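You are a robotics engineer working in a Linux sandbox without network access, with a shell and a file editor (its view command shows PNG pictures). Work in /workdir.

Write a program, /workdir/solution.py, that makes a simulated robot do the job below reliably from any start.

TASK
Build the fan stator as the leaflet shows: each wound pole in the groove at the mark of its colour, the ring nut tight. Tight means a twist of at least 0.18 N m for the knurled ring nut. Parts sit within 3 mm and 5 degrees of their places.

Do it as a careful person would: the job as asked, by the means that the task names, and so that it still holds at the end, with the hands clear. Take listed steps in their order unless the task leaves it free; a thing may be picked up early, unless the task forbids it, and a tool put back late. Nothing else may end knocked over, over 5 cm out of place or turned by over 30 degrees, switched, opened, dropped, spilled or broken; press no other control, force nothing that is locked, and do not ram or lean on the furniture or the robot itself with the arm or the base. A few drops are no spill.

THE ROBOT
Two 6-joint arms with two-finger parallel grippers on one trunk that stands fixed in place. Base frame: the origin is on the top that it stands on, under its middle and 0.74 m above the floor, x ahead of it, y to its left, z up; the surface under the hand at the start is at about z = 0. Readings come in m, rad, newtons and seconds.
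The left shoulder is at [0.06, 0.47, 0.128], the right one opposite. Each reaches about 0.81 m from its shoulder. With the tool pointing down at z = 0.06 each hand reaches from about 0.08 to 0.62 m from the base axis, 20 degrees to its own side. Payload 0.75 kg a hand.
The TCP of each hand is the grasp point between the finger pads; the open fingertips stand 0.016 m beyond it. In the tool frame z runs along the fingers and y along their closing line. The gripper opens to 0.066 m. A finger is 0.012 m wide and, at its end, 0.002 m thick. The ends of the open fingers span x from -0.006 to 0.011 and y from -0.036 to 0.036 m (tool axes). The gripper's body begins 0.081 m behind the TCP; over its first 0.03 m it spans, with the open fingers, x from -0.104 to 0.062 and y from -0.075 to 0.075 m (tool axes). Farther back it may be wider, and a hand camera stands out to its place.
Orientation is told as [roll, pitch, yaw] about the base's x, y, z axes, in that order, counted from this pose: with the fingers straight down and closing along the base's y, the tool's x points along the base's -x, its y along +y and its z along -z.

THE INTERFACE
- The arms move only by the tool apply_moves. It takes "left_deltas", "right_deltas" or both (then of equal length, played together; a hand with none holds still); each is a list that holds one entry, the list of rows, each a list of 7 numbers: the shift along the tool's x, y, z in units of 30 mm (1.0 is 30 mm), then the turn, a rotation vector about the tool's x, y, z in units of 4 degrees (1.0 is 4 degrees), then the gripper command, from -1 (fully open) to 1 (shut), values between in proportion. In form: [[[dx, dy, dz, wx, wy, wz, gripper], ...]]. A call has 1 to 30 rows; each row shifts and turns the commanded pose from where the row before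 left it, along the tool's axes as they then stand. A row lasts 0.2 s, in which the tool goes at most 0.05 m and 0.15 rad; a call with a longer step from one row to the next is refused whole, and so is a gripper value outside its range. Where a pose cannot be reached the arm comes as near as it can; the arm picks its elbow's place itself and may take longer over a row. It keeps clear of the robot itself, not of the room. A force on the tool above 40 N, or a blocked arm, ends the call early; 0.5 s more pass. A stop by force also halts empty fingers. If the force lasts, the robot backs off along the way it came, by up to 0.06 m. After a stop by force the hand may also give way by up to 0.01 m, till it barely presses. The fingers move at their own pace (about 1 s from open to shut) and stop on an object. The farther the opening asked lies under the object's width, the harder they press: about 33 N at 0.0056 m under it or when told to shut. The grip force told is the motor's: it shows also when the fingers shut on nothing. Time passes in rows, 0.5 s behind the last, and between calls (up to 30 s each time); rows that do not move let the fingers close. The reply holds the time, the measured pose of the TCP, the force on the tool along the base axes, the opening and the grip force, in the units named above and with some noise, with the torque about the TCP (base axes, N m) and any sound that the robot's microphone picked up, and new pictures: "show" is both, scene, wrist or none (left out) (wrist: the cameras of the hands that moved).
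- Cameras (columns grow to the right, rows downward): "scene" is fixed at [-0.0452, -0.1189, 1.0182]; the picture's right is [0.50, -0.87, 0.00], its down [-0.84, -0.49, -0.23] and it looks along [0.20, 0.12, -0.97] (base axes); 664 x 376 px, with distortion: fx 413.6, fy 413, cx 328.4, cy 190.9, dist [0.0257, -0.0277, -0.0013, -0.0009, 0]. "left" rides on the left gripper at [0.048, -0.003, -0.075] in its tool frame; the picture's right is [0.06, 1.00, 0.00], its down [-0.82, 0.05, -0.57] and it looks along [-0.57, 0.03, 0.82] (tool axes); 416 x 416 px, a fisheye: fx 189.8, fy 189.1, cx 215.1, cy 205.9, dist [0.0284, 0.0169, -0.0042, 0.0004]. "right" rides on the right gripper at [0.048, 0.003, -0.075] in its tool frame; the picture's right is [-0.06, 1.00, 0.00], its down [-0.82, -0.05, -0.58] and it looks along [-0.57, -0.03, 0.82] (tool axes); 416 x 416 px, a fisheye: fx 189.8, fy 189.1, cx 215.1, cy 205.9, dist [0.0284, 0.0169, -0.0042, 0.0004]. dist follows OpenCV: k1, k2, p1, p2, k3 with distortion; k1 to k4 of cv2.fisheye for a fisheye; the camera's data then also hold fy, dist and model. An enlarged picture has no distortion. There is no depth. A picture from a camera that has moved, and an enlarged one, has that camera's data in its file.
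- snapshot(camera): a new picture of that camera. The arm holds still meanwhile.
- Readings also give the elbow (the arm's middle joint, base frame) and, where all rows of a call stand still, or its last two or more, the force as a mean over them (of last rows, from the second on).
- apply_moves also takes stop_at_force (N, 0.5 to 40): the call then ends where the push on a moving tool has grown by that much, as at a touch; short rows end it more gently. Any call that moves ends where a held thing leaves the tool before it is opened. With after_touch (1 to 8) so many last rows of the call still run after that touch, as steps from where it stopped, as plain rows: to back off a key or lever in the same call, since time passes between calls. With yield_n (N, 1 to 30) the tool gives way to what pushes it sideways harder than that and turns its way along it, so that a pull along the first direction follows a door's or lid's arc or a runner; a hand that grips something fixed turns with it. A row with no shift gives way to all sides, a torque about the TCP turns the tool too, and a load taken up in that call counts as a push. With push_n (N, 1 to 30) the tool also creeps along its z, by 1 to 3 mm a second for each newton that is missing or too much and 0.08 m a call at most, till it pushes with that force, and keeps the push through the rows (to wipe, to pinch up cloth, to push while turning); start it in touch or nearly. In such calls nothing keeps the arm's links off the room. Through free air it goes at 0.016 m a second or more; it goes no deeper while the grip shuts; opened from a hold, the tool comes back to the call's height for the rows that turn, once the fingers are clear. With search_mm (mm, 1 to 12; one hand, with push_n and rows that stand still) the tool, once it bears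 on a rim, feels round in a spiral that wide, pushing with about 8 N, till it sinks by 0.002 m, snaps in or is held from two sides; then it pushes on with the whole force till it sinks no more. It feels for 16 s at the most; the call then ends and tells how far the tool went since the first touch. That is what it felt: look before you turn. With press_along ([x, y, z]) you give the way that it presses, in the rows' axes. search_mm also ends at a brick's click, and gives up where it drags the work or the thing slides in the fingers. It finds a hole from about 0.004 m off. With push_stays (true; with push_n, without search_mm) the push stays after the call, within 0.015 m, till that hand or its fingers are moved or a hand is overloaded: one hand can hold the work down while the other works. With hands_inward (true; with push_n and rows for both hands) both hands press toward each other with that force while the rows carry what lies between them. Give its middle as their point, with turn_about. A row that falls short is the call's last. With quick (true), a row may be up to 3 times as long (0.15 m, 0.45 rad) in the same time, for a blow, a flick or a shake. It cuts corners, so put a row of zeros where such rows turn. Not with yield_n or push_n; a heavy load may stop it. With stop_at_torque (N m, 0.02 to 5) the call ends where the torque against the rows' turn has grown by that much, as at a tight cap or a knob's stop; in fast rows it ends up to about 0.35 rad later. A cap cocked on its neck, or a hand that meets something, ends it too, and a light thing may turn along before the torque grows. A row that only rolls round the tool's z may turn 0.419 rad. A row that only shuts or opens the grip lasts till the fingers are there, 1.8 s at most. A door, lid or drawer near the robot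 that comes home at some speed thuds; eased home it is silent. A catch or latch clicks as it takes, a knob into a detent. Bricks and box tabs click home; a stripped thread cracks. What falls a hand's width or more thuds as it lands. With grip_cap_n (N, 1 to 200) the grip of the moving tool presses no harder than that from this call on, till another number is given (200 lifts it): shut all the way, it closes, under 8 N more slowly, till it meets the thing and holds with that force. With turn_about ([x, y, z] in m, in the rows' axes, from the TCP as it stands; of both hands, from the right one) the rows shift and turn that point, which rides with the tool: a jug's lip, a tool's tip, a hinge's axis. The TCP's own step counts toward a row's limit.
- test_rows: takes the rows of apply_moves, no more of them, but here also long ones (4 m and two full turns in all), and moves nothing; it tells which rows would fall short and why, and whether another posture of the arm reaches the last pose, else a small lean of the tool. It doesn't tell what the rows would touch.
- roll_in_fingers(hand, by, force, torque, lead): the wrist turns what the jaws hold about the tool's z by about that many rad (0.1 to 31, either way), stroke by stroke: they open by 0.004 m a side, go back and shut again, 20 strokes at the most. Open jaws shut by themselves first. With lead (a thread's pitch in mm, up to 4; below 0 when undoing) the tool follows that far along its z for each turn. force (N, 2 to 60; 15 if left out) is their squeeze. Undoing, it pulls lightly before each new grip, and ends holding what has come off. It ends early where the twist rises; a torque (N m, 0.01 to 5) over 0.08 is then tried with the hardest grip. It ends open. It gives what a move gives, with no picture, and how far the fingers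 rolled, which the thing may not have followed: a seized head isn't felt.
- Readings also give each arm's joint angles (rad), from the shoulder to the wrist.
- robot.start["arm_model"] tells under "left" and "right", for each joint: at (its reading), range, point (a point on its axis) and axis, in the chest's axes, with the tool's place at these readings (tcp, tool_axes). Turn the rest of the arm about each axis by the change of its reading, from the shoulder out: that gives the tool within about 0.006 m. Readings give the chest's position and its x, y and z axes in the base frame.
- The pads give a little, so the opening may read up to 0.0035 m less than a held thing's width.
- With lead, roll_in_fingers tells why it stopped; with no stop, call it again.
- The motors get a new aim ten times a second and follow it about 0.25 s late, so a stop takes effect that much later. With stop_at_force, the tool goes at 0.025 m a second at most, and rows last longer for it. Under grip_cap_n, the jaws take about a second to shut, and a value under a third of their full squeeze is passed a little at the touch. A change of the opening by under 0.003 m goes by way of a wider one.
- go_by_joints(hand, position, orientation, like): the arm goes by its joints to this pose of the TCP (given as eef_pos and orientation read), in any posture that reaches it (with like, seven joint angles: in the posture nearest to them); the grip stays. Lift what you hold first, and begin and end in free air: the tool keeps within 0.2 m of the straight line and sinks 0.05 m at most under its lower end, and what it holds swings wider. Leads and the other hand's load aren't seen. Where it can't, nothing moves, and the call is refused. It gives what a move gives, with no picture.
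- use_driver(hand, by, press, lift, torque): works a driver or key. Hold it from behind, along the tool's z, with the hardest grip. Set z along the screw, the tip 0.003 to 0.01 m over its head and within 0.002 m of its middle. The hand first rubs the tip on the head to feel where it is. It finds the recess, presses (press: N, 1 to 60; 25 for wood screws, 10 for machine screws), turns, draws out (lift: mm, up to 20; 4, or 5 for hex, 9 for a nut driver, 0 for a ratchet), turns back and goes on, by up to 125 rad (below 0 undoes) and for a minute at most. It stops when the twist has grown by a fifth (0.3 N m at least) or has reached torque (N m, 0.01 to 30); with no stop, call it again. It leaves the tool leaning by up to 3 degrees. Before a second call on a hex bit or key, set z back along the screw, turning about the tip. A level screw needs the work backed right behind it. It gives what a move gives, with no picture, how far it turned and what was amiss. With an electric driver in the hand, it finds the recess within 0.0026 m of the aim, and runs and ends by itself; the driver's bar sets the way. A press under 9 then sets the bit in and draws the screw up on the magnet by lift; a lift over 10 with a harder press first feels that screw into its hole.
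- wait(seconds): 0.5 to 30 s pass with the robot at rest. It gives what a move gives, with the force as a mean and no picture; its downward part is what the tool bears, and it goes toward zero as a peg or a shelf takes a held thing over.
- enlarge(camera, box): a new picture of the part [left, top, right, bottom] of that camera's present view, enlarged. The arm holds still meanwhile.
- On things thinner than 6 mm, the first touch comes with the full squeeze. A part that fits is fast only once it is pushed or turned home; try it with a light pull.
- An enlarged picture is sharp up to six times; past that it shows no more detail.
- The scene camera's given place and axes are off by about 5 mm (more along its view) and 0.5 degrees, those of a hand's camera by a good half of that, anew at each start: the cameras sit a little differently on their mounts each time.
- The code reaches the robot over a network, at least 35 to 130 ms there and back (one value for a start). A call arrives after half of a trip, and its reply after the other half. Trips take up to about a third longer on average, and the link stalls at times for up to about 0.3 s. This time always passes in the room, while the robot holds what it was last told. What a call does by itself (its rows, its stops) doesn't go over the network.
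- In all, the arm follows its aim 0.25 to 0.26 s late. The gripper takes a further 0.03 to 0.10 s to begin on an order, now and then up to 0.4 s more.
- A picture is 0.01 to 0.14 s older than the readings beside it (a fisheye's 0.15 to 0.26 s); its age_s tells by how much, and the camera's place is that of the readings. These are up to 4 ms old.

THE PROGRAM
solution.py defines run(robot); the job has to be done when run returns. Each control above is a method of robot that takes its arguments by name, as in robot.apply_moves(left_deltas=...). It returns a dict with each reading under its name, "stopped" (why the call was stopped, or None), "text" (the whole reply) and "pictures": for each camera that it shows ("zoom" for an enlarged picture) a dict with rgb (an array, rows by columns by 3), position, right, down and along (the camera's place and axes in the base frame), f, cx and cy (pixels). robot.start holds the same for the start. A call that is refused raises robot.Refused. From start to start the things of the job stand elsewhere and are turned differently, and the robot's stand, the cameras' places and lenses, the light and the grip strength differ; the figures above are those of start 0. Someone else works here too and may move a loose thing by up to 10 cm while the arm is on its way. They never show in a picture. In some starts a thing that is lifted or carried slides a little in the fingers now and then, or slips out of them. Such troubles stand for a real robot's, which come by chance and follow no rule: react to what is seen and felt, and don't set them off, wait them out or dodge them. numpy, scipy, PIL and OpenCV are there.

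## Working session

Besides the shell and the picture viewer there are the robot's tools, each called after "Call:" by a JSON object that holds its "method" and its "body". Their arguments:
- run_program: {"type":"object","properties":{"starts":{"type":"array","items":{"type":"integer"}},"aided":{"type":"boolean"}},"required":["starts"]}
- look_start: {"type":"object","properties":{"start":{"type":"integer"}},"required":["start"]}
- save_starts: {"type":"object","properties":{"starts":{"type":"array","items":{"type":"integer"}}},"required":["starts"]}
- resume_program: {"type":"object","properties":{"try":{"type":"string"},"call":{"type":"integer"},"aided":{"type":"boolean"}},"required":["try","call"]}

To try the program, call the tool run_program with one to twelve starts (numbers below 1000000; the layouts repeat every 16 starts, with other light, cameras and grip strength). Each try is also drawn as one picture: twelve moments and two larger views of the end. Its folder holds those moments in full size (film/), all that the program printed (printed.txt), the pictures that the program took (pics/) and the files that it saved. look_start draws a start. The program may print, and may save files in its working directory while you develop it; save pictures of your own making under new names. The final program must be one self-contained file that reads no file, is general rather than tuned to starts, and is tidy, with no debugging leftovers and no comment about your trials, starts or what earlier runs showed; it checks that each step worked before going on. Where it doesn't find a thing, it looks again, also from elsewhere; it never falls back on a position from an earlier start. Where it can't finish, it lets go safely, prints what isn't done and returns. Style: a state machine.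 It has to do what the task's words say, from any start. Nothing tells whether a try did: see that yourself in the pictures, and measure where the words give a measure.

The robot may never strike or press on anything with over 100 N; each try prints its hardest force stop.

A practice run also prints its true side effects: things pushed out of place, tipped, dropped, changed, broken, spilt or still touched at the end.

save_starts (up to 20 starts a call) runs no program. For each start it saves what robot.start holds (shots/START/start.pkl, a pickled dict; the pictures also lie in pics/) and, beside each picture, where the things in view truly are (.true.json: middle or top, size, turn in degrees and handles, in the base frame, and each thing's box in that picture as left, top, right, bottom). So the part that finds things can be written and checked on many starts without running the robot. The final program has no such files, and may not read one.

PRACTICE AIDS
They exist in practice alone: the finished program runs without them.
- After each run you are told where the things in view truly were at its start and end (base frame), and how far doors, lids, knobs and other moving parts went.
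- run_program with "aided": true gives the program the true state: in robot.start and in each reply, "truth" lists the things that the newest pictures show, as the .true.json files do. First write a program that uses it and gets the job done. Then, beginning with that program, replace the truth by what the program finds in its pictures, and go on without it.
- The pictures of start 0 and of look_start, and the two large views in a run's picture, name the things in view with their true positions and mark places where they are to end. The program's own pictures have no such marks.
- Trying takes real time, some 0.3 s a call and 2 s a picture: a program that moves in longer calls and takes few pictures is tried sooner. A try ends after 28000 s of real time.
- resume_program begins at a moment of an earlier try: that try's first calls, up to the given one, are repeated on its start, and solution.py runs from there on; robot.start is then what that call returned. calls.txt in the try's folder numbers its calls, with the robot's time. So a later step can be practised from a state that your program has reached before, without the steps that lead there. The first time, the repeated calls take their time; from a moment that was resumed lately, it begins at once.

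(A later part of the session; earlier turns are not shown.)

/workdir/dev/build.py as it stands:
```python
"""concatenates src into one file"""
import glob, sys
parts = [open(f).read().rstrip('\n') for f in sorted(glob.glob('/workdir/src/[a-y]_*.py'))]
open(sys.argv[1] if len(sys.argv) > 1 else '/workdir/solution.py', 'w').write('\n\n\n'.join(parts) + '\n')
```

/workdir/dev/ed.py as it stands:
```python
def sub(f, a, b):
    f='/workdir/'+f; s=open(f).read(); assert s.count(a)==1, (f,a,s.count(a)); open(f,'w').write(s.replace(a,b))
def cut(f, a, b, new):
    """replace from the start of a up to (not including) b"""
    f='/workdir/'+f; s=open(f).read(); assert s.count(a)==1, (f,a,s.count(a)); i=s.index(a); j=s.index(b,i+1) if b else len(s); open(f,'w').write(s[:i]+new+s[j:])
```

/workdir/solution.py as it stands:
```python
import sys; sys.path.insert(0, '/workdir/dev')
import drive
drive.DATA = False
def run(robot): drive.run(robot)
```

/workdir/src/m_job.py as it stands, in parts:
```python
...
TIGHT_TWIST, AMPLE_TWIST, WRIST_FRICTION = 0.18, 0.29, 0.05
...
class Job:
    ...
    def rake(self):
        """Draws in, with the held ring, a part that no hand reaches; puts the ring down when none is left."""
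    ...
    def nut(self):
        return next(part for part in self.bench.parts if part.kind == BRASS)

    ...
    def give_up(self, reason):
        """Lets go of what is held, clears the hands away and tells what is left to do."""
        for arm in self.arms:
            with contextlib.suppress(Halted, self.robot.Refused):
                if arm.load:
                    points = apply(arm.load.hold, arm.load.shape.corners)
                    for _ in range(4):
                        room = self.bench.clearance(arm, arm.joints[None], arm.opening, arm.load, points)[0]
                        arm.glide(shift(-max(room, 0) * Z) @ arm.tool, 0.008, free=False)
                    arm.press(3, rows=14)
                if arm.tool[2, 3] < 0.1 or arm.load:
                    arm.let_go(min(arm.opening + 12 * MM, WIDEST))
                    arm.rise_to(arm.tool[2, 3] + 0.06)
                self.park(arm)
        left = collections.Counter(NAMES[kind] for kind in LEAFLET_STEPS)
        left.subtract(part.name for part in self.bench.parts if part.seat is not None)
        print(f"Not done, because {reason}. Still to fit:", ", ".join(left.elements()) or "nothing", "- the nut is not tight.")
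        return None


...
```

```bash
cd /workdir && cat src/a_geometry.py src/b_shapes.py src/c_camera.py
```

```text
import collections
import contextlib
import functools
import itertools

import cv2
import numpy as np
from scipy.optimize import least_squares
from scipy.spatial import ConvexHull
from scipy.spatial.transform import Rotation

MM = 0.001
DEG = np.pi / 180
X, Y, Z = np.eye(3)
TOOL_DOWN = np.diag([-1.0, 1.0, -1.0])


# ---------------------------------------------------------------- poses

def turn(vector):
    return cv2.Rodrigues(np.asarray(vector, float))[0]


def turn_vector(matrix):
    return Rotation.from_matrix(matrix).as_rotvec()


def pose(rotation=np.eye(3), position=(0, 0, 0)):
    out = np.eye(4)
    out[:3, :3], out[:3, 3] = rotation, position
    return out


def shift(vector):
    return pose(position=vector)


def inverse(frame):
    return pose(frame[:3, :3].T, -frame[:3, :3].T @ frame[:3, 3])


def apply(frame, points):
    return np.asarray(points) @ frame[:3, :3].T + frame[:3, 3]


def nudged(frame, step, pivot=(0, 0, 0)):
    """The frame shifted by step[:3] and turned by step[3:] about its own point pivot."""
    rotation = turn(step[3:]) @ frame[:3, :3]
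    return pose(rotation, apply(frame, pivot) + step[:3] - rotation @ pivot)


def difference(goal, frame, pivot=(0, 0, 0)):
    """The step for which nudged(frame, step, pivot) is the goal."""
    return np.r_[apply(goal, pivot) - apply(frame, pivot), turn_vector(goal[:3, :3] @ frame[:3, :3].T)]


def norm(vectors):
    return np.linalg.norm(vectors, axis=-1)


def unit(vectors):
    return vectors / np.maximum(norm(vectors), 1e-12)[..., None]


def heading(angle):
    return np.array([np.cos(angle), np.sin(angle), 0.0])


def wrapped(angle):
    return (angle + np.pi) % (2 * np.pi) - np.pi


def swing(start, end):
    """The smallest rotation that takes one direction to another."""
    axis = np.cross(start, end)
    return turn(unit(axis) * np.arctan2(norm(axis), start @ end))


def raster(count, cell):
    """A square of points round the origin, in the plane of x and y."""
    steps = (np.arange(count) - (count - 1) / 2) * cell
    return np.stack(np.meshgrid(steps, steps, [0.0]), -1)[:, :, 0]


def tool_down(yaw, position):
    return pose(turn(Z * yaw) @ TOOL_DOWN, position)
# ---------------------------------------------------------------- shapes of the parts

NOTHING, STEEL, PLASTIC, COPPER, CREAM, RED, YELLOW, BLUE, BLACK, BRASS, TRACK, TIN = range(12)


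class Shape:
    """A union of convex solids, each given by its corners in mm and its material."""

    def __init__(self, solids, spacing=0.8):
        planes, owners, edges = [], [], []
        for index, (corners, _) in enumerate(solids):
            hull = ConvexHull(np.asarray(corners, float))
            faces = np.unique(hull.equations.round(5), axis=0)
            planes.append(faces)
            owners += [index] * len(faces)
            for i, j in ((i, j) for i, near in enumerate(hull.neighbors) for j in near if i < j):
                first, second = hull.equations[[i, j], :3]
                if first @ second < 0.99999:
                    a, b = hull.points[np.intersect1d(hull.simplices[i], hull.simplices[j])]
                    count = max(1, round(norm(b - a) / spacing))
                    edges += [np.r_[(a + (b - a) * (k + 0.5) / count) * MM, unit(b - a), first, second, index]
                              for k in range(count)]
        planes, edges = np.vstack(planes), np.array(edges)
        self.normals, self.offsets = planes[:, :3].astype(np.float32), planes[:, 3] * MM
        self.first_plane = np.searchsorted(owners, np.arange(len(solids)))
        self.materials = np.array([material for _, material in solids])
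        self.solids = [np.asarray(corners, float) * MM for corners, _ in solids]
        self.corners = np.vstack(self.solids)
        self.centre = (self.corners.min(0) + self.corners.max(0)) / 2
        self.radius = norm(self.corners - self.centre).max()
        self.points, self.tangents, self.left, self.right = np.split(edges[:, :12], 4, axis=1)
        self.owners = edges[:, 12].astype(int)

    def cast(self, eye, directions):
        """Distance to the first solid along each ray from the eye, and that solid's number or -1."""
        slope = self.normals @ directions.T.astype(np.float32)
        slope[slope == 0] = 1e-9
        reach = -(self.normals @ eye + self.offsets).astype(np.float32)[:, None] / slope
        entries, exits = np.where(slope < 0, reach, 0), np.where(slope > 0, reach, 9)
        distance, solid = np.full(len(directions), 9.0), np.full(len(directions), -1)
        for index, (a, b) in enumerate(zip(self.first_plane, np.r_[self.first_plane[1:], len(slope)])):
            entry = entries[a:b].max(0)
            hit = (entry < exits[a:b].min(0)) & (entry < distance)
            distance[hit], solid[hit] = entry[hit], index
        return distance, solid

    def gap(self, points):
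        """How far points lie outside the shape at least; below zero inside it."""
        gaps = norm(points - self.centre) - self.radius
        near = gaps < 45 * MM
        if near.any():
            heights = points[near].astype(np.float32) @ self.normals.T + self.offsets.astype(np.float32)
            gaps[near] = np.maximum.reduceat(heights, self.first_plane, axis=1).min(1)
        return gaps

    def material_of(self, solid):
        return np.where(solid < 0, NOTHING, self.materials[solid])

    def outline(self, eye, wanted):
        """Edge points seen from the eye: place, direction across, foreshortening, material behind and ahead."""
        sight = unit(self.points - eye)
        front_left, front_right = (sight * self.left).sum(1) < 0, (sight * self.right).sum(1) < 0
        sharp = (self.left * self.right).sum(1) < 0.75
        across = np.cross(sight, self.tangents)
        chosen = wanted & ((front_left ^ front_right) | (front_left & front_right & sharp)) & (norm(across) > 0.2)
        points, across, lengths, owners = self.points[chosen], unit(across[chosen]), norm(across[chosen]), self.owners[chosen]
        depth = norm(points - eye)
        (d0, s0), (d1, s1) = (self.cast(eye, unit(points + side * across - eye)) for side in (-0.15 * MM, 0.15 * MM))
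        m0, m1 = self.material_of(s0), self.material_of(s1)
        seen = (np.minimum(d0, d1) > depth - 1.2 * MM) & ((s0 == owners) | (s1 == owners))
        crease = ((m0 == STEEL) | (m0 == BRASS)) & ((s0 == s1) | (np.abs(d0 - d1) > 3 * MM))
        keep = seen & ((m0 != m1) | crease)
        return points[keep], across[keep], lengths[keep], m0[keep], m1[keep]


def prism(polygon, bottom, top):
    return np.array([(x, y, z) for z in (bottom, top) for x, y in polygon], float)


def mirrored(half):
    return list(half) + [(x, -y) for x, y in half]


def circle(radius, count=32):
    return [radius * heading(2 * np.pi * k / count)[:2] for k in range(count)]


def block(near, far, half_width, bottom, top, bevel=0.0):
    corners = prism(mirrored([(near, half_width), (far, half_width)]), bottom, top)
    inward = np.sign(corners.mean(0) - corners) * bevel
    return np.vstack([corners + inward * (1 - axis) for axis in (X, Y, Z)]) if bevel else corners


def winding(x, half_width, bottom, top, radius):
    arc = [(radius * np.cos(a), radius * np.sin(a)) for a in np.linspace(0, np.pi / 2, 4)]
    return [(x, side * (half_width - radius + dy), z)
            for dy, dz in arc for side in (1, -1) for z in (top - radius + dz, bottom + radius - dz)]


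# The hub's frame stands on the bench under the shaft; its x points at a red mark.
GROOVES = 9
PITCH = 2 * np.pi / GROOVES
MARKS = (RED, YELLOW, BLUE)
DISC_TOP, HUB_TOP, SHAFT_TOP = 18 * MM, 43 * MM, 68 * MM
MARK_RADIUS = 64.25 * MM


def hub_solids():
    corner = np.tan(PITCH / 2)
    flank = np.array([(20.15, 4.97, 0), (26.0, 3.11, 0), (26.0, 26.0 * corner, 0)])
    tooth = np.vstack([flank, flank[:2] * (1, -1, 1) @ turn(Z * PITCH).T])[:, :2]
    turns = [turn(Z * PITCH * k).T for k in range(GROOVES)]
    core = [(np.array([20.15, 20.15 * corner, 0]) @ t)[:2] for t in turns]
    return ([(prism(circle(69.05, 48), 12, 18), CREAM), (prism(core, 18, 43), STEEL),
             (np.vstack([prism(circle(5.95, 16), 43, 67), prism(circle(5.03, 16), 43, 68)]), STEEL)]
            + [(prism(tooth, 18, 43) @ t, STEEL) for t in turns]
            + [(block(59.7, 68.8, 7, 17.9, 18.1) @ t, MARKS[k % 3]) for k, t in enumerate(turns)])


# A pole's frame is that of the hub turned to its groove and raised to the disc: x runs from dovetail to shoe.
def pole_solids():
    return [(prism(mirrored([(20.5, 4.5), (26.6, 2.5)]), 4.85, 24.9), STEEL),
            (block(26.6, 29.15, 5, 4.85, 24.9), STEEL),
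            (block(29.15, 31.55, 8.9, 0, 29.7, 0.5), PLASTIC),
            (winding(31.55, 8, 2, 28, 2.5) + winding(52.2, 12.4, 2, 28, 2.5), COPPER),
            (block(52.2, 54.45, 13.9, 0, 29.7, 0.5), PLASTIC),
            (block(40.7, 54.3, 5.9, 28, 45, 0.7), PLASTIC),
            (prism(mirrored([(54.45, 17), (56.2, 17), (58.0, 9), (58.7, 2)]), 4.85, 24.9), STEEL),
            *((prism(circle(1.35, 14), 44, 45.5) + (47.4, y, 0), TIN) for y in (-3, 3))]


DOVETAIL, TERMINAL = np.array([(23, 0, 5), (47.4, 0, 45)]) * MM


# The frames of ring and nut lie in the middle of their lower faces.
def ring_solids(*radii):
    bands = zip(radii, itertools.cycle([TRACK, BLACK]))
    return [(prism(circle(27), 0, 10), BLACK)] + [(prism(circle(radius), 5, 10.01 + 0.01 * layer), material)
                                                  for layer, (radius, material) in enumerate(bands)]


def nut_solids(*section):
    return [([radius * heading((k + side) * 18 * DEG) + z * Z for radius, z in section for side in (0, 1)], BRASS)
            for k in range(20)]


@functools.lru_cache(64)
def fingers(opening, spacing=1e4, whole=False):
    """The shape of both fingers, or only of their tapering ends, in a frame between their tips."""
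    end = [(-5.1, 0, 0), (5.1, 0.3, 0), (-5.1, 1.5, 0), (5.1, 1.5, 0), (-20.7, 4.5, -46), (20.7, 4.5, -46),
           (-16.1, 15.4, -46), (16.1, 15.4, -46)]
    root = [(x, y, -up) for up, half, outer in ((46, 22, 20), (64, 31, 22), (97, 23, 23))
            for x in (-half, half) for y in (4, outer)]
    return Shape([((np.array(corners) + Y * opening / 2 / MM) * (1, side, 1), BLACK)
                  for corners in [end, root][:1 + whole] for side in (1, -1)], spacing)


@functools.lru_cache(4)
def assembly(filled):
    """The hub with plain shapes of the poles in these grooves."""
    solids = hub_solids()
    for k in filled:
        pole = [(block(29.15, 31.55, 8.9, 0, 29.7), MARKS[k % 3]), (block(52.2, 54.45, 13.9, 0, 29.7), MARKS[k % 3]),
                (block(40.8, 54.2, 5.8, 28, 44.8), MARKS[k % 3])] + pole_solids()[:2] + pole_solids()[3:7:3]
        solids += [((np.array(corners) + Z * DISC_TOP / MM) @ turn(Z * PITCH * k).T, material) for corners, material in pole]
    return Shape(solids, 2.0 if filled else 1.5)


def turned_over(shape):
    """The motion that takes a round part onto itself with its faces swapped."""
    return pose(turn(X * np.pi), 2 * shape.centre)


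def slab(near, far, half_width, bottom, top):
    return Shape([(block(near, far, half_width, bottom, top), NOTHING)], 1e4)


HUB, POLE = assembly(()), Shape(pole_solids(), 0.7)
BOBBIN = Shape([(np.vstack([block(29.15, 31.55, 8.9, 0, 29.7), block(52.2, 54.45, 13.9, 0, 29.7)]), NOTHING)], 1e4)
HUB_CORE = Shape([(prism(circle(26.3, 18), 18, 42.5), STEEL), (prism(circle(5.9, 12), 42, 68), STEEL)], 1e4)
RING, MERGED_RING = Shape(ring_solids(25.2, 23.0, 21.7, 19.5, 18.2, 16.0), 3.4), Shape(ring_solids(25.2, 16.0), 4.0)
NUT = Shape(nut_solids((6.2, 1), (7.1, 0), (13.55, 0), (13.55, 13), (7.1, 13), (6.2, 12)), 2.0)
NUT_FACE = Shape(nut_solids((7.1, 12.95), (13.5, 12.95), (13.5, 13), (7.1, 13)), 2.0)
# A part goes by its telling colour.
SHAPES = {RED: POLE, YELLOW: POLE, BLUE: POLE, COPPER: RING, BRASS: NUT}
NAMES = {RED: "red pole", YELLOW: "yellow pole", BLUE: "blue pole", COPPER: "connection ring", BRASS: "ring nut"}
LEAFLET_STEPS = [RED] * 3 + [YELLOW] * 3 + [BLUE] * 3 + [COPPER, BRASS]
# ---------------------------------------------------------------- pictures

TABLE_TINT = np.array([0.79, 1.0, 0.88])
# Tints are red - green and green - blue, as shares of the brightness, and how much lighter than its ground it is.
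COLOUR = {NOTHING: (-0.02, 0.01, 0), STEEL: (0, 0, 0), BLACK: (0, 0, 0), CREAM: (0.01, 0.065, 0), BRASS: (0.04, 0.11, 0),
          COPPER: (0.21, 0.15, 0), RED: (0.35, 0.01, 0), YELLOW: (0.08, 0.26, 0), BLUE: (-0.09, -0.23, 0),
          TRACK: (0.08, 0.06, 0.1), TIN: (0, 0.02, 0)}
# Middle and half width of the hue in degrees, and the least strength of the tint.
HUES = {RED: (0, 13, 0.13), COPPER: (36, 22, 0.10), YELLOW: (75, 15, 0.14), BLUE: (248, 18, 0.12),
        BRASS: (75, 22, 0.05)}


class View:
    """One picture, white-balanced, with its lens and the camera's frame."""

    def __init__(self, picture, gains, frame):
        self.picture, self.frame = picture, frame
        self.rgb = np.asarray(picture["rgb"], np.float32) * np.float32(gains)
        self.focus = np.array([picture["f"], picture.get("fy", picture["f"])])
        self.middle = np.array([picture["cx"], picture["cy"]])
        self.model, self.dist = picture.get("model"), np.array(picture.get("dist", ()), float)
        self.size = np.array(self.rgb.shape[1::-1])
        smooth = cv2.GaussianBlur(self.rgb, (0, 0), 0.7)
        red, green, blue = cv2.split(smooth)
        total = red + green + blue + 20
        self.chroma = cv2.merge([(red - green) / total, (green - blue) / total])
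        self.light = np.log(smooth + 15)
        self.tint = np.dstack([self.chroma, 0.2 * self.light[..., 0]])

    def merged(self, width):
        """The view with dark lines up to this width in pixels filled in."""
        kernel = cv2.getStructuringElement(cv2.MORPH_ELLIPSE, (int(width) | 1,) * 2)
        return View(dict(self.picture, rgb=cv2.morphologyEx(self.rgb, cv2.MORPH_CLOSE, kernel)), np.ones(3), self.frame)

    def share(self, material, darker=0.35):
        """For each pixel, from 0 to 1, how much it has the colour of this material; black is so much darker than most."""
        if material == BLACK:
            light = self.light.mean(2)
            return np.clip((np.percentile(light, 75) - light - darker) / 0.2, 0, 1) * np.float32(norm(self.chroma) < 0.05)
        middle, half, least = HUES[material]
        strength, hue = cv2.cartToPolar(*cv2.split(self.chroma), angleInDegrees=True)
        off = np.abs((hue - middle + 180) % 360 - 180)
        return np.clip(0.5 + (half - off) / 6, 0, 1) * np.clip(0.5 + (strength / least - 1) * 2, 0, 1)

    def pixels(self, points):
        """Where points, given in the camera's frame, show in the picture."""
        if self.model == "fisheye":
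            radius = norm(points[..., :2])
            angle = np.arctan2(radius, points[..., 2])
            bent = angle * np.polyval(np.r_[self.dist[::-1], 1], angle ** 2)
            flat = points[..., :2] * (bent / np.maximum(radius, 1e-9))[..., None]
        else:
            flat = points[..., :2] / np.maximum(points[..., 2:], 1e-4)
            if self.model == "radial":
                square = np.minimum((flat ** 2).sum(-1, keepdims=True), 1.5)
                flat = flat * (1 + self.dist[0] * square + self.dist[1] * square ** 2)
        return flat * self.focus + self.middle

    def project(self, points):
        return self.pixels(apply(inverse(self.frame), points))

    def inside(self, pixels, margin=0):
        return ((pixels >= margin) & (pixels <= self.size - 1 - margin)).all(-1)

    def ray(self, pixel):
        """The direction, in the base frame, in which a pixel looks."""
        flat = np.zeros(2)
        for _ in range(12):
            angle = norm(flat)
            direction = np.r_[unit(flat) * np.sin(angle), np.cos(angle)]
            flat = flat + 0.7 * (pixel - self.pixels(direction)) / self.focus
        return self.frame[:3, :3] @ direction


def sample(image, pixels):
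    return cv2.remap(image, pixels.astype(np.float32), None, cv2.INTER_LINEAR, borderMode=cv2.BORDER_REPLICATE)


def camera_frame(picture):
    axes = np.array([picture["right"], picture["down"], picture["along"]]).T
    return pose(Rotation.from_matrix(axes).as_matrix(), picture["position"])


def facing(direction):
    """A camera's axes when it is swung to look along this direction."""
    return swing(Z, unit(direction))


class Eye:
    """A camera of the robot; its colours are balanced on the green bench."""

    def __init__(self, robot, name):
        self.robot, self.name = robot, name
        self.gains, self.bench_pixels = np.ones(3), 2000
        self.place = camera_frame(robot.start["pictures"][name])
        self.balance(robot.start["pictures"][name])
        self.lens = View(robot.start["pictures"][name], self.gains, self.place)

    @property
    def camera(self):
        return self.place

    def balance(self, picture):
        rgb = np.asarray(picture["rgb"], float).reshape(-1, 3)
        red, green, blue = rgb.T
        bench = rgb[(green > 1.12 * red) & (green > 1.02 * blue) & (green > 40) & (green < 230)]
        if len(bench) > self.bench_pixels:
            self.gains, self.bench_pixels = TABLE_TINT / np.median(bench / bench[:, 1:2], axis=0), len(bench)

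    def screens(self):
        """Shapes, with their poses in the camera's frame, that always stand in this camera's way."""
        return []

    def snapshot(self):
        picture = self.robot.snapshot(camera=self.name)["pictures"][self.name]
        self.balance(picture)
        return View(picture, self.gains, self.camera)

    def close_up(self, point, radius):
        """An enlarged picture of the ball round the point, or None where the camera can't see it."""
        middle = apply(inverse(self.camera), point)
        if middle[2] < 0.55 * norm(middle) or not self.lens.inside(self.lens.pixels(middle)):
            return None
        rim = self.lens.pixels(middle + radius * np.array([X, Y, -X, -Y]) @ facing(middle).T)
        half = int(np.clip(np.ptp(rim, axis=0).max() / 2, 35, 145))
        # A large box that reaches to a fisheye's rim comes out coarse.
        leeway = np.maximum(1.35 * self.lens.focus - 1.7 * half, 0)
        centre = np.clip((rim.min(0) + rim.max(0)) / 2, self.lens.middle - leeway, self.lens.middle + leeway)
        left, top = np.clip(centre, half, self.lens.size - half).astype(int) - half
        box = [int(left), int(top), int(left + 2 * half), int(top + 2 * half)]
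        return View(self.robot.enlarge(camera=self.name, box=box)["pictures"]["zoom"], self.gains, self.camera)


class Fit:
    """Lays a shape's edges over those of an enlarged picture; poses are in the camera's frame."""

    def __init__(self, view, shape, colour=RED, screens=()):
        self.view, self.shape, self.screens = view, shape, screens
        self.tints = np.array([COLOUR[colour if m == PLASTIC else m] for m in range(len(COLOUR) + 1)], np.float32)

    def edges(self, frame):
        """Visible edge points with their pixels, normals, expected change of tint and weights."""
        view, shape = self.view, self.shape
        wanted = view.inside(view.pixels(apply(frame, shape.points)), 3)
        points, across, lengths, behind, ahead = shape.outline(inverse(frame)[:3, 3], wanted)
        placed = apply(frame, points)
        free = np.ones(len(points), bool)
        for screen, place in self.screens:
            for side in (-0.5 * MM, 0.5 * MM):
                rays = unit(apply(frame, points + side * across)) @ place[:3, :3]
                free &= screen.cast(inverse(place)[:3, 3], rays)[0] > norm(placed) + 0.5 * MM
        pixels = view.pixels(placed)
        along = np.cross(unit(placed), across @ frame[:3, :3].T)
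        normals = unit(view.pixels(placed + 1e-4 * along) - pixels)[:, ::-1] * (1, -1)
        normals *= np.sign(((view.pixels(apply(frame, points + 1e-4 * across)) - pixels) * normals).sum(1))[:, None]
        return points[free], pixels[free], normals[free], (self.tints[ahead] - self.tints[behind])[free], lengths[free]

    def cover(self, frame, material, share):
        """The mean of a share over where this material of the shape should show; 0 if little of it is in sight."""
        middle = apply(frame, self.shape.centre)
        rays = unit(middle + raster(24, self.shape.radius / 12).reshape(-1, 3) @ facing(middle).T)
        distance, solid = self.shape.cast(inverse(frame)[:3, 3], rays @ frame[:3, :3])
        drawn = self.shape.material_of(solid) == material
        shown = drawn & self.view.inside(self.view.pixels(rays))
        for screen, place in self.screens:
            shown &= screen.cast(inverse(place)[:3, 3], rays @ place[:3, :3])[0] > distance
        return sample(share, self.view.pixels(rays[shown])[None]).mean() if shown.sum() > 0.35 * drawn.sum() else 0.0

    def response(self, pixels, normals, change, offsets, width):
        """How well the picture shows each edge at each offset along its normal, about 1 for a clear one."""
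        steps = np.arange(offsets[0] - width, offsets[-1] + width + 0.01, 0.5)
        line = pixels[:, None] + normals[:, None] * steps[:, None]
        aside = normals[:, None, ::-1] * (1.2, -1.2)
        count = round(2 * width)

        def contrast(image):
            total = np.cumsum(sum(sample(image, line + k * aside) for k in (-1, 0, 1)) / 3, axis=1)
            total = np.concatenate([0 * total[:, :1], total], axis=1)
            ahead = total[:, 2 * count + 1:] - total[:, count + 1:-count]
            return (ahead - total[:, count:-count - 1] + total[:, :-2 * count - 1]) / count

        size = norm(change)
        tinted = (contrast(self.view.tint) * unit(change)[:, None]).sum(2) / np.maximum(size, 0.05)[:, None]
        plain = norm(contrast(self.view.light)) / 0.5
        return np.where(size[:, None] > 0.12, np.maximum(tinted, 0), plain)

    def scan(self, frame, moves, width):
        """For each shift of the pose, how much of its edges the picture shows, blurred to this width in pixels."""
        edges = self.edges(frame)
        if len(edges[0]) < 20:
            return np.zeros(len(moves))
        every = max(1, len(edges[0]) // 350)
        points, _, normals, change, lengths = (column[::every] for column in edges)
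        at, half = self.view.pixels(apply(frame, points)[:, None] + moves), normals[:, None] * width
        size = norm(change)[:, None]
        tinted = ((sample(self.view.tint, at + half) - sample(self.view.tint, at - half)) * change[:, None]).sum(2)
        plain = norm(sample(self.view.light, at + half) - sample(self.view.light, at - half)) / 0.5
        return every * lengths @ (np.where(size > 0.12, tinted / np.maximum(size, 0.05) ** 2, plain).clip(0, 0.8) - 0.1)

    def slide(self, frame, reach):
        """The pose moved across the picture, by at most reach, to where most edges agree."""
        span = reach * self.view.focus[0] / apply(frame, self.shape.centre)[2]
        count = int(min(span / 1.5, 15)) + 1
        moves = raster(2 * count + 1, reach / count).reshape(-1, 3)
        score = self.scan(frame, moves, max(1.5, span / count))
        return shift(moves[np.argmax(score - 0.05 * (score.max() + 1) * (norm(moves) / reach) ** 2)]) @ frame

    def refine(self, frame, reaches=(6, 4, 2.5, 2, 1.5), slack=(0.01, 0.2), pivot=None):
        """Robust least squares on the edges; slack says how far (m, rad) the first guess may be off at the pivot."""
        first, centre = frame, self.shape.centre if pivot is None else pivot
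        prior = np.repeat(1 / np.array(slack), 3) * 3
        self.quality = self.evidence = 0.0
        for reach in reaches:
            points, pixels, normals, change, lengths = self.edges(frame)
            if len(points) < 20:
                return frame
            offsets = np.arange(-2 * reach - 1, 2 * reach + 1.01) / 2
            response = self.response(pixels, normals, change, offsets, min(round(reach + 0.9) / 2, 3))
            best = 1 + np.argmax((np.sqrt(response) * np.exp(-0.25 * (offsets / reach) ** 2))[:, 1:-1], axis=1)
            before, peak, after = (response[np.arange(len(best)), best + k] for k in (-1, 0, 1))
            found = offsets[best] + np.clip(0.25 * (before - after) / np.minimum(before - 2 * peak + after, -1e-6), -0.5, 0.5)
            strength = np.clip((peak - 0.06) / 0.3, 0, 1) * (peak >= np.maximum(before, after))
            targets = pixels + normals * found[:, None]
            for _ in range(4):
                placed = apply(frame, points)
                miss = ((targets - self.view.pixels(placed)) * normals).sum(1)
                pull = np.c_[normals, -(normals * placed[:, :2]).sum(1) / placed[:, 2]] * self.view.focus[0] / placed[:, 2:]
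                jacobian = np.c_[pull, np.cross(placed - apply(frame, centre), pull)]
                weight = lengths * strength / (1 + (miss / (0.3 * reach)) ** 2)
                weighted = jacobian.T * weight
                step = np.linalg.solve(weighted @ jacobian + np.diag(prior ** 2),
                                       weighted @ miss + prior ** 2 * difference(first, frame, centre))
                frame = nudged(frame, step, centre)
            self.quality = np.average(strength * (np.abs(miss) < 0.67 * reach), weights=lengths)
            self.evidence = (self.quality - 0.1) * lengths.sum()
        return frame
```

```bash
cd /workdir && cat src/f_calibration.py src/g_bench.py
```

```text
# ---------------------------------------------------------------- the hub as the yardstick of both arms

class Calibration:
    """Finds the hub's place, the joints' offsets and the cameras' seats from pictures of the hub."""
    DOUBT = np.r_[0.03, 0.02, 0.02, 0.05, 0.05, 0.05, [0.003] * 3, [0.006] * 3]

    def __init__(self, arms, hub):
        self.arms, self.hub, self.sightings = arms, hub, []
        self.values = np.zeros(24)

    def add(self, arm, seen):
        """Takes in a pose of the hub in the camera's frame."""
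        self.sightings.append((self.arms.index(arm), arm.reading, seen))
        first = self.hub

        def settings(x):
            return x[:24].reshape(2, 12), nudged(first, np.r_[x[24:26], 0, 0, 0, x[26]])

        def misses(x):
            values, hub = settings(x)
            out = [(values / self.DOUBT).ravel(), x[24:]]
            for index, reading, frame in self.sightings:
                one = self.arms[index]
                camera = one.tcp(reading + values[index, :6]) @ nudged(one.mount_given, values[index, 6:])
                out.append(difference(camera @ frame, hub, 0.03 * Z) / np.repeat([1 * MM, 0.3 * DEG], 3))
            return np.concatenate(out)

        x = least_squares(misses, np.r_[self.values, 0, 0, 0], loss="soft_l1", f_scale=2, x_scale=0.01, max_nfev=12).x
        values, self.hub = settings(x)
        self.values = x[:24]
        for one, value in zip(self.arms, values):
            one.offsets, one.mount = value[:6], nudged(one.mount_given, value[6:])
# ---------------------------------------------------------------- what is on the bench, and what a hand may not touch

BOARD, PLATE = slab(-100, 100, 85, -20, 8), slab(-70, 70, 70, -20, 12)
# The leaflet's frame lies in the middle of its foot; it leans back along x.
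LEAFLET = Shape([([(x, y, z) for x, z in ((-2, 0), (195, 0), (108, 268), (125, 268)) for y in (-212, 212)], NOTHING)], 1e4)
MAST = Shape([(prism(circle(52, 12), -20, 62), NOTHING), (prism(circle(38, 12), 0, 104), NOTHING),
              (np.vstack([prism(circle(23, 12), 89, 90), prism(circle(23, 12), 499, 500) - 145 * X]), NOTHING)], 1e4)
PEDESTAL = Shape([(prism(circle(112, 8), -20, 22), NOTHING), (prism(circle(62, 12), 0, 150), NOTHING)], 1e4)
# The robot's own guard keeps the commanded hand out of this shape round the arm's foot.
GUARD = Shape([(prism([turn(Z * k * 90 * DEG)[:2, :2] @ (107, y) for k in range(4) for y in (-50, 50)], -20, 87), NOTHING),
               (prism(circle(75, 12), 0, 135), NOTHING)], 1e4)
# The wall with its window sill, the machine on the right and the tins at the back, from the middle of the bench.
ROOM = Shape([(block(-900, 900, 100, 0, 1500) + 750 * Y, NOTHING), (block(-900, 150, 100, 433, 467) + 680 * Y, NOTHING),
              (block(-900, 50, 100, 0, 1500) - 830 * Y, NOTHING), (block(320, 900, 900, 0, 130), NOTHING)], 1e4)


def box_points(xs, ys, zs, spacing):
    """Points on the faces of a box, all in mm."""
    axes = [np.linspace(a, b, int((b - a) / spacing) + 2) for a, b in (xs, ys, zs)]
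    points = np.array(list(itertools.product(*axes)))
    return points[((points == points.min(0)) | (points == points.max(0))).any(1)]


def finger_points():
    """Points round one finger, from its tip upward, in mm."""
    sections = np.array([(0, 5, 0, 1.5), (46, 23, 2, 20), (64, 31, 2, 22), (97, 23, 2, 23)], float)
    points = []
    for up in (0, 3, 7, 12, 18, 25, 33, 43, 54, 66, 80):
        half, inner, outer = (np.interp(up, sections[:, 0], column) for column in sections.T[1:])
        points += [(x, y, -up) for x in np.linspace(-half, half, 3 + int(half / 6)) for y in (inner, outer)]
    return np.array(points)


FINGER_POINTS = finger_points() * MM
BODY_POINTS = np.vstack([box_points((-27, 25), (-77, 77), (-121, -95), 20), box_points((33, 62), (-13, 13), (-106, -88), 16),
                         box_points((-124, -48), (-36, 36), (-164, -114), 27),
                         box_points((-48, 48), (-48, 48), (-246, -156), 50)]) * MM
BODY_CORNERS = BODY_POINTS[ConvexHull(BODY_POINTS).vertices]
ELBOW_POINTS = np.vstack([box_points((-15, 75), (-53, 53), (200, 308), 60),
                          [(x, y, 317) for x in range(-15, 76, 18) for y in (-47, 47)]]) * MM


def hand_points(opening):
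    """Points on a hand, in the tool's frame, and the room that each is to keep."""
    finger = FINGER_POINTS + Y * opening / 2
    points = np.vstack([finger, finger * (1, -1, 1), BODY_POINTS])
    return points, np.minimum(1.5 * MM - 0.06 * points[:, 2], 8 * MM)


def rod_gap(points, start, end, radius):
    along = end - start
    share = np.clip(((points - start) * along).sum(-1) / (along * along).sum(-1), 0, 1)
    return norm(points - start - share[..., None] * along) - radius


class Part:
    """A pole, the ring or the nut: its pose on the bench, in the hand (hold) and on the hub (seat)."""

    def __init__(self, kind, frame, seen_from):
        self.kind, self.name, self.frame, self.seen_from = kind, NAMES[kind], frame, seen_from
        self.hold = self.seat = None

    @property
    def shape(self):
        return SHAPES[self.kind]

    @property
    def loose(self):
        return self.hold is None and self.seat is None

    @property
    def middle(self):
        return apply(self.frame, self.shape.centre)


class Bench:
    """The robot's map of the bench."""
    CELL = 4 * MM
    GRID = raster(330, CELL) + (0.25, 0, 4 * MM)

    def __init__(self, arms, hub):
        self.arms, self.hub, self.parts, self.boards = arms, hub, [], []
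        self.plate = np.eye(4)
        self.centre_on_hub()
        self.green, self.pale, self.olive = np.zeros((3,) + self.GRID.shape[:2], np.float32)

    def centre_on_hub(self):
        """Takes the hub's place as the middle of the bench, with the leaflet close behind it till that is seen."""
        self.middle = self.hub[:3, 3].copy()
        self.leaflet = shift(self.middle + 0.115 * X)

    def move_hub(self, hub):
        self.hub = hub
        for part in self.parts:
            if part.seat is not None:
                part.frame = hub @ part.seat

    def filled(self):
        """The numbers of the grooves that hold a pole."""
        seats = [part.seat for part in self.parts if part.shape is POLE and part.seat is not None]
        return tuple(sorted(round(np.arctan2(seat[1, 0], seat[0, 0]) / PITCH) % GROOVES for seat in seats))

    def paint(self, view):
        """Notes from a wide picture where the bench is green, where a board or paper lies, and where the hub's plate."""
        sight = self.GRID - view.frame[:3, 3]
        pixels = view.project(self.GRID)
        weight = np.float32((norm(sight) < 0.55) * view.inside(pixels, 12) * (unit(sight)[..., 2] / norm(sight)) ** 2)
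        (warm, yellow), light = cv2.split(sample(view.chroma, pixels)), sample(view.rgb[..., 1], pixels)
        green = (warm < -0.04) & (np.abs(yellow - 0.045) < 0.05) & (light > 35)
        grey = ~green & (np.abs(warm) < 0.04) & (light > 0.6 * np.median(np.r_[light[green & (weight > 0)], 100]))
        self.green += weight * green
        self.pale += weight * (grey & (np.abs(yellow) < 0.04))
        self.olive += weight * (~green & (np.abs(warm) < 0.04) & (np.abs(yellow - 0.07) < 0.04))

    def rectangle(self, inside, outside, size, yaws, allowed):
        """The pose, and its score, at which a rectangle's rim best parts two kinds of cells."""
        local = raster(2 * int(norm(size) / 2 / self.CELL) + 11, self.CELL)
        found = []
        for yaw in yaws:
            beyond = (np.abs(local @ turn(Z * yaw))[..., :2] - np.array(size) / 2).max(-1)
            score = 0
            for cells, side in ((inside, -1), (outside, 1)):
                rim = np.clip(side * beyond / self.CELL + 0.5, 0, 1) * (np.abs(beyond) < 18 * MM)
                score = score + cv2.filter2D(cells, -1, np.float32(rim / rim.sum() / 2), borderType=cv2.BORDER_CONSTANT)
            score = np.where(allowed, score, -1)
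            found.append((score.max(), yaw, *self.GRID.reshape(-1, 3)[score.argmax(), :2]))
        score, yaw, x, y = max(found)
        return pose(turn(Z * yaw), (x, y, 0)), score

    def shares(self):
        """For each cell, from -1 to 1, how green it is and how pale."""
        seen = np.maximum(self.green + self.pale + self.olive, 1e-3)
        return (2 * self.green / seen - 1) * (seen > 1e-3), (self.pale - self.green) / seen

    def outline_leaflet(self):
        green, offset = self.shares()[0], self.GRID - self.middle
        ahead = (offset[..., 0] > 0.15) & (norm(offset) < 0.4)
        strip, score = self.rectangle(-green, green, (0.19, 0.42), np.arange(-24, 25, 1.5) * DEG, ahead)
        if score > 0.3:
            self.leaflet = strip @ shift(-0.095 * X)

    def outline_flats(self):
        (green, pale), offset = self.shares(), self.GRID - self.hub[:3, 3]
        plate = self.rectangle(-green, green, (0.14, 0.14), np.arange(0, 90, 3) * DEG, norm(offset) < 7 * MM)[0]
        self.plate = pose(self.hub[:3, :3].T @ plate[:3, :3])
        behind = apply(inverse(self.leaflet), self.GRID)
        pale[(behind[..., 0] > 0) & (np.abs(behind[..., 1]) < 0.21 + behind[..., 0])] = 0
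        self.boards = []
        for _ in range(2):
            board, fit = self.rectangle(pale, -pale, (0.2, 0.17), np.arange(0, 180, 2) * DEG, norm(offset) < 0.45)
            if fit > 0.45:
                self.boards.append(board)
                pale[norm(self.GRID - board[:3, 3]) < 0.13] = 0

    def flats(self):
        return [(PLATE, self.hub @ self.plate)] + [(BOARD, board) for board in self.boards]

    def obstacles(self, but=None):
        """Shapes with their poses, other than the flat things that parts lie on."""
        return ([(HUB, self.hub), (LEAFLET, self.leaflet), (ROOM, shift(self.middle)), (MAST, np.eye(4))]
                + [(PEDESTAL, shift(arm.shoulder * (1, 1, 0))) for arm in self.arms]
                + [(part.shape, part.frame) for part in self.parts if part is not but and part.hold is None])

    def floor_gap(self, points):
        return np.min([points[..., 2]] + [shape.gap(apply(inverse(frame), points)) for shape, frame in self.flats()], 0)

    def gap(self, points, but=None):
        return np.min([shape.gap(apply(inverse(frame), points)) for shape, frame in self.obstacles(but)], 0)

    def clearance(self, arm, joints, opening, but=None, load=None, floor=0.0, alone=False):
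        """For each posture, the room to spare round the arm and the load's points.

        The floor counts as raised by floor; alone leaves the other arm out, as if it were parked.
        The elbow strays far less from its path than the hand, so its room counts fourfold.
        """
        upper, fore, tcp = arm.links(joints)
        tool = tcp @ shift(arm.tips)
        local, room = hand_points(opening)
        count = len(local)
        if load is not None:
            local, room = np.vstack([local, load]), np.r_[room, np.full(len(load), 3 * MM)]
        hand = local @ tool[:, :3, :3].swapaxes(1, 2) + tool[:, None, :3, 3]
        elbow = arm.shoulder + (upper @ UPPER_ARM)[:, None]
        outer = hand[:, (local[:, 2] < -0.07) & (local[:, 2] > -0.17)]
        own = np.minimum(rod_gap(outer, elbow, elbow + 0.22 * fore[:, None, :, 2], 0.022),
                         rod_gap(outer, arm.shoulder, elbow, 0.045))
        told = arm.forward(joints - arm.offsets)
        guarded = local[:count] @ told[:, :3, :3].swapaxes(1, 2) + (told[:, None, :3, 3] - arm.shoulder * (1, 1, 0))
        own = np.minimum(own.min(1), GUARD.gap(guarded).min(1) - 2 * MM)
        bracket = arm.shoulder + ELBOW_POINTS @ upper.swapaxes(1, 2)
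        forearm = elbow + np.linspace(0.06, 0.26, 5)[:, None] * fore[:, None, :, 2]
        points = np.concatenate([hand, bracket, forearm], 1)
        room = np.r_[room, np.full(len(ELBOW_POINTS), 6 * MM), np.full(5, 0.022)]
        gaps = [self.gap(points, but), self.floor_gap(points - floor * Z)]
        for other in self.arms:
            if other is not arm and not alone:
                axes, _, end = other.links(other.joints)
                chain = other.shoulder, other.shoulder + axes @ UPPER_ARM, *apply(end, [-HAND * Z, -0.05 * Z])
                gaps += [rod_gap(points, a, b, radius) for a, b, radius in zip(chain, chain[1:], (0.07, 0.06, 0.13))]
        worth = np.r_[np.ones(len(local)), np.full(len(ELBOW_POINTS), 4), np.ones(5)]
        return np.minimum(((np.min(gaps, 0) - room) * worth).min(1), own)

    def route(self, arm, goal, margin=0.012):
        """Postures that take the arm and its load clear of everything to the goal, by a low way if there is one; or None."""
        part = arm.load
        load = part and apply(part.hold, part.shape.corners[::4])
        opening = max(arm.opening, arm.opening_asked)

        def spare(joints):
            return self.clearance(arm, joints, opening, part, load, floor=0.045)

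        def passable(a, b):
            joints = np.linspace(a, b, int(np.abs(b - a) @ (14, 14, 12, 7, 7, 4)) + 3)
            need = np.minimum(margin, np.minimum(*(end - 2 * MM + 5 * margin * np.abs(joints - q).max(1) for q, end in ends)))
            return all((spare(joints[k::3]) > need[k::3]).all() for k in (1, 2, 0))

        start = arm.joints
        ends = list(zip((start, goal), spare(np.array([start, goal]))))
        if passable(start, goal):
            return [goal]
        upward = np.array([0, -0.6, -0.4, 0, 0.5, 0])
        for size in (0.04, 0.08, 0.14, 0.22):
            way = [start + (goal - start) * share + size * upward for share in (0.08, 0.92)] + [goal]
            if arm.allows(np.array(way[:2]), -0.06).all() and all(map(passable, [start] + way, way)):
                return way
        chance, reached = np.random.default_rng(0), [[start], [goal]]
        for size in np.linspace(0.1, 0.9, 60):
            via = start + (goal - start) * chance.uniform(-0.1, 1.1, 6) + size * (upward + chance.normal(0, 0.5, 6))
            if not arm.allows(via) or spare(via[None])[0] < margin:
                continue
            for side in (0, 1):
                if passable(reached[side][0], via):
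                    for far in reached[1 - side][:5]:
                        if passable(via, far):
                            way = [far, via, goal] if side else [via, far, goal]
                            return [q for q in way[:2] if q is not start and q is not goal] + [goal]
                    reached[side].append(via)
        return self.route(arm, goal, 0.003) if margin > 0.003 else None
```

```bash
cd /workdir && cat > /tmp/e.py <<'EOF'
import sys; sys.path.insert(0,'/workdir/dev')
from ed import *
sub('src/a_geometry.py', "import collections\n", '''"""Builds the fan stator in the leaflet's order: red, yellow and blue poles, the connection ring, the ring nut.

The class Job is the state machine. Its main line is

    find_hub -> clear_arms -> calibrate -> survey
    for each part: choose -> approach -> grasp -> carry -> align -> lower -> release -> check_seat
    for the nut, after lower: start_nut -> screw -> tighten -> inspect

A part that lies on its side, or that the fitting hand can't reach, first goes by set_down to a stand on the bench;
one beyond the reach of all hands is drawn in by rake. Where a check fails, the states lose, put_aside, lift_off,
straighten, refind_hub and recover lead back to the main line, and give_up ends the job safely.

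All poses are measured by laying the parts' shapes over enlarged pictures of the hand cameras.
"""
import collections
''')
sub('src/m_job.py', """        print(f"Not done, because {reason}. Still to fit:", ", ".join(left.elements()) or "nothing", "- the nut is not tight.")
""", """        print(f"Not done, because {reason}. Still to fit:", ", ".join(left.elements()) or "nothing")
        if max(self.nut_twists, default=0) < TIGHT_TWIST:
            print("Not done: the ring nut is not tight.")
""")
EOF
python /tmp/e.py && python dev/build.py && python -c "import solution; print('ok')" && cp solution.py keep/sol_071.py && cp -r src keep/src_071; sed -n 1,260p src/d_finders.py
```

```text
ok
# ---------------------------------------------------------------- finding parts in a close picture

# Which way is up, in its own frame, for a pole that stands, lies on a side or lies on its shoe.
POLE_RESTS = unit(np.array([(0, 0, 1), (0.31, 0.95, 0), (0.31, -0.95, 0), (-1, 0, 0)]))


class PoleFinder:
    """Gives a pole's whole pose: outlines from all sides make the guesses, edges refine them."""
    CELLS, CELL, PLAY, DISTANCE = 30, 2 * MM, 4, 0.15

    def __init__(self, count=260):
        height = 1 - (2 * np.arange(count) + 1) / count
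        around = np.arange(count) * np.pi * (3 - 5 ** 0.5)
        self.sights = [facing(np.sqrt(1 - h * h) * heading(a) + h * Z) for h, a in zip(height, around)]
        rays = unit(raster(self.CELLS, self.CELL).reshape(-1, 3) + self.DISTANCE * Z)
        outlines = []
        for sight in self.sights:
            seen = POLE.material_of(POLE.cast(POLE.centre - self.DISTANCE * sight[:, 2], rays @ sight.T)[1])
            for material in (PLASTIC, COPPER):
                mask = (seen == material).astype(np.float32).reshape(self.CELLS, -1)
                outlines.append(cv2.GaussianBlur(mask, (0, 0), 0.5))
        self.outlines = np.array(outlines).reshape(count, -1)

    def guesses(self, view, shares, point):
        """Likely poses, in the camera's frame, of the pole whose middle is near the point."""
        plastic, copper = (cv2.GaussianBlur(s, (0, 0), 0.35 * self.CELL * view.focus[0] / point[2]) for s in shares)
        gains = cv2.merge([2.0 * plastic - 0.8 + 0.2 * copper, 1.6 * copper - 0.7 + 0.2 * plastic])
        grid = raster(self.CELLS + 2 * self.PLAY, self.CELL)
        turns = [facing(point) @ turn(Z * a) for a in np.arange(0, 360, 12) * DEG]
        scores = []
        for axes in turns:
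            patch = sample(gains, view.pixels(point + grid @ axes.T))
            windows = np.lib.stride_tricks.sliding_window_view(patch, (self.CELLS, self.CELLS), (0, 1))
            scores.append(self.outlines @ windows.reshape(-1, self.outlines.shape[1]).T)
        scores = np.array(scores)
        best, place = scores.max(2), scores.argmax(2)
        rotations = np.einsum("aij,bkj->abik", np.array(turns), np.array(self.sights))
        up = np.einsum("i,abij->abj", view.frame[2, :3], rotations)
        choices = [(np.where(up @ rest > np.cos(16 * DEG), best, -1e9).argmax(), rest) for rest in POLE_RESTS]
        free = np.where(up[..., 2] > -0.4, best, -1e9).ravel()
        for _ in range(4):
            index = free.argmax()
            choices.append((index, up.reshape(-1, 3)[index]))
            free[np.einsum("abij,ij->ab", rotations, rotations.reshape(-1, 3, 3)[index]).ravel() > 2.8] = -1e9
        frames = []
        for index, upward in choices:
            a, b = np.unravel_index(index, best.shape)
            if best[a, b] > 0.6 * best.max():
                row, column = np.array(divmod(place[a, b], 2 * self.PLAY + 1)) - self.PLAY
                middle = point + turns[a] @ np.array([column, row, 0]) * self.CELL
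                frames.append(pose(rotations[a, b] @ swing(upward, up[a, b]), middle) @ shift(-POLE.centre))
        return frames

    @staticmethod
    def agreement(view, shares, frame):
        """How well the plastic and the copper of a pole at this pose cover those of the picture, 0 to 1."""
        middle = apply(frame, POLE.centre)
        points = middle + raster(56, 1.05 * MM).reshape(-1, 3) @ facing(middle).T
        solid = POLE.cast(inverse(frame)[:3, 3], unit(points) @ frame[:3, :3])[1]
        near = cv2.dilate((solid >= 0).astype(np.uint8).reshape(56, 56), np.ones((7, 7))).ravel() > 0
        pixels = view.pixels(points)
        common = either = 0
        for material, share in zip((PLASTIC, COPPER), shares):
            drawn = (POLE.material_of(solid) == material)[near & view.inside(pixels)]
            shown = sample(share, pixels[None])[0][near & view.inside(pixels)]
            common, either = common + (drawn * shown).sum(), either + np.maximum(drawn, shown).sum()
        return common / max(either, 1)

    def find(self, view, colour, point, known=None):
        """The pose in the base frame, and its score, of the pole of this colour near the point."""
        shares, fit = (view.share(colour), view.share(COPPER)), Fit(view, POLE, colour)
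        to_camera = inverse(view.frame)
        middle = apply(to_camera, point)
        for radius in (36 * MM, 28 * MM):
            grid = middle + raster(40, radius / 20).reshape(-1, 3) @ facing(middle).T
            weight = sample(shares[0] + 0.5 * shares[1], view.pixels(grid)[None])[0] * (norm(grid - middle) < radius)
            if weight.sum() < 20:
                return None, 0.0
            middle = weight @ grid / weight.sum()
        frames = self.guesses(view, shares, middle)
        if known is not None:
            frames.append(fit.slide(to_camera @ known, 5 * MM))
        scale = view.focus[0] / middle[2] * MM
        found = []
        for frame in frames:
            frame = fit.refine(frame, np.maximum(np.array([3, 2.2, 1.6, 1.2, 0.9, 0.7, 0.5, 0.4]) * scale, 1.5))
            placed = view.frame @ frame
            lowest = apply(placed, POLE.corners)[:, 2].min()
            resting = (POLE_RESTS @ placed[2, :3]).max() > np.cos(6 * DEG)
            score = self.agreement(view, shares, frame) + 0.5 * fit.quality + 0.02 * resting
            found.append((score - 10 * max(0, -lowest - 6 * MM), len(found), placed))
        return max(found)[::-2] if found else (None, 0.0)


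def find_round(view, shape, point, known=None, screens=()):
    """The pose in the base frame, and its score, of the ring or the nut near the point; a level one is preferred."""
    to_camera = inverse(view.frame)
    scale = view.focus[0] / apply(to_camera, point)[2] * MM
    ground = point[2] - shape.centre[2] if known is None else apply(known, shape.corners)[:, 2].min()
    fit = rough = Fit(view, shape, screens=screens)
    leans = [(0, 1), (27, 6), (88, 12)]
    if shape is RING:
        rough, leans = Fit(view.merged(2.6 * scale), MERGED_RING, screens=screens), leans + [(155, 6), (180, 1)]
        body, coloured = BLACK, np.maximum(view.share(BLACK, 0.05), view.share(COPPER) * 0.5)
    else:
        body, coloured = BRASS, cv2.dilate(view.share(BRASS) * np.float32(norm(view.chroma) < 0.21), np.ones((3, 3)))

    def guesses(middle):
        """Poses with every lean, each moved along the line of sight till it stands on the ground."""
        ray = unit(middle - view.frame[:3, 3])
        frames = [pose(turn(heading(2 * np.pi * k / count) * lean * DEG), middle) @ shift(-shape.centre)
                  for lean, count in leans for k in range(count)]
        return [shift(ray * (ground - apply(one, shape.corners)[:, 2].min()) / min(ray[2], -0.5)) @ one for one in frames]

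    def rated(guess, reach=3 * MM):
        level = abs(guess[2, 2]) > np.cos(3 * DEG)
        slack = (0.01, 0.01 if level else 0.3)
        frame = rough.slide(rough.slide(to_camera @ guess, reach), 3 * MM)
        frame = rough.refine(frame, np.maximum(np.array([0.15, 0.11, 0.07]) * shape.radius / MM * scale, 1.5), slack)
        frame = fit.refine(frame, np.maximum(np.array([1.2, 0.9, 0.7, 0.5, 0.4]) * scale, 1.5), slack)
        match = np.clip(2 * fit.cover(frame, body, coloured) - 0.4, 0, 1)
        return match * fit.evidence * (1.2 if level else 1), match * fit.quality, view.frame @ frame

    def best():
        return max(found, key=lambda entry: entry[0])[2]

    found = [rated(guess, 16 * MM) for guess in guesses(point) + ([] if known is None else [known])]
    if abs(best()[2, 2]) < np.cos(5 * DEG):
        found += [rated(guess) for guess in guesses(apply(best(), shape.centre))]
    axes, face = best()[:3, :3], apply(best(), 2 * shape.centre)
    axis, sight = axes[:, 2], unit(face - view.frame[:3, 3])
    for normal in (Z * np.sign(axis[2]), 2 * (axis @ sight) * sight - axis):
        found.append(rated(pose(swing(axis, normal) @ axes, face) @ shift(-2 * shape.centre), 16 * MM))
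    _, score, frame = max(found, key=lambda entry: entry[0])
    if shape is NUT and frame[:3, 2] @ (Z if known is None else known[:3, 2] + 0.3 * Z) < 0:
        frame = frame @ turned_over(NUT)
    return frame, score


MARK_PLACES = np.array([heading(PITCH * k) * MARK_RADIUS + Z * DISC_TOP for k in range(GROOVES)])


def blobs(mask, least):
    _, _, stats, middles = cv2.connectedComponentsWithStats(mask.astype(np.uint8))
    return middles[1:][stats[1:, cv2.CC_STAT_AREA] >= least]


def guess_hub(view, before, filled):
    """The rough pose at which the hub's ring of colours shows best: marks, and terminals at the filled grooves."""
    cell = 2 * MM
    grid = raster(300, cell) + before[:3, 3] * (1, 1, 0)
    places = [turn(Z * PITCH * k) @ TERMINAL + DISC_TOP * Z if k in filled else MARK_PLACES[k] for k in range(GROOVES)]
    shares, spots = [view.share(colour) for colour in MARKS], []
    for k, place in enumerate(places):
        points = grid + place * Z
        pixels = view.project(points)
        visible = view.inside(pixels) & (apply(inverse(view.frame), points)[..., 2] > 0)
        share = sample(shares[k % 3], pixels) * np.float32(visible)
        widened = cv2.dilate(share, np.ones((3, 3)))
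        spots.append(cv2.blur(share, (5, 5)) + cv2.blur(widened, (3, 3)) - 2 * cv2.blur(share, (17, 17)))
    found = []
    for yaw in np.arange(0, 360, 3) * DEG:
        steps = np.round(places @ turn(Z * yaw).T / cell).astype(int)
        score = sum(np.roll(spot, (-y, -x), (0, 1)) for spot, (x, y, _) in zip(spots, steps))
        found.append((score.max() + 0.3 * heading(yaw) @ before[:3, 0], yaw, *grid.reshape(-1, 3)[score.argmax(), :2]))
    _, yaw, x, y = max(found)
    return pose(turn(Z * yaw), (x, y, 0))


def hub_by_marks(view, frame):
    """The hub's pose in the camera's frame, from a rough one and its coloured marks; None if too few show."""
    expected = view.pixels(apply(frame, MARK_PLACES))
    scale = view.focus[0] / frame[2, 3] * MM
    spots = [np.vstack([blobs(view.share(colour) > 0.5, 25 * scale ** 2), [(1e4, 1e4)]]) for colour in MARKS]
    best, matches = 0, []
    for move in (spot - expected[k] for k in range(GROOVES) for spot in spots[k % 3][:-1]):
        gaps = [norm(spots[k % 3] - expected[k] - move) / scale for k in range(GROOVES)]
        score = sum(max(0, 11 - gap.min()) for gap in gaps)
        if score > best and norm(move) < 60 * scale:
            best, matches = score, [(k, spots[k % 3][gap.argmin()]) for k, gap in enumerate(gaps) if gap.min() < 11]
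    if len(matches) < 5:
        return None
    numbers, pixels = map(np.array, zip(*matches))

    def misses(step):
        expected = view.pixels(apply(nudged(frame, step), MARK_PLACES[numbers]))
        return np.r_[(expected - pixels).ravel(), step * np.repeat([30, 8], 3)]

    return nudged(frame, least_squares(misses, np.zeros(6), loss="soft_l1", x_scale=0.01).x)
```

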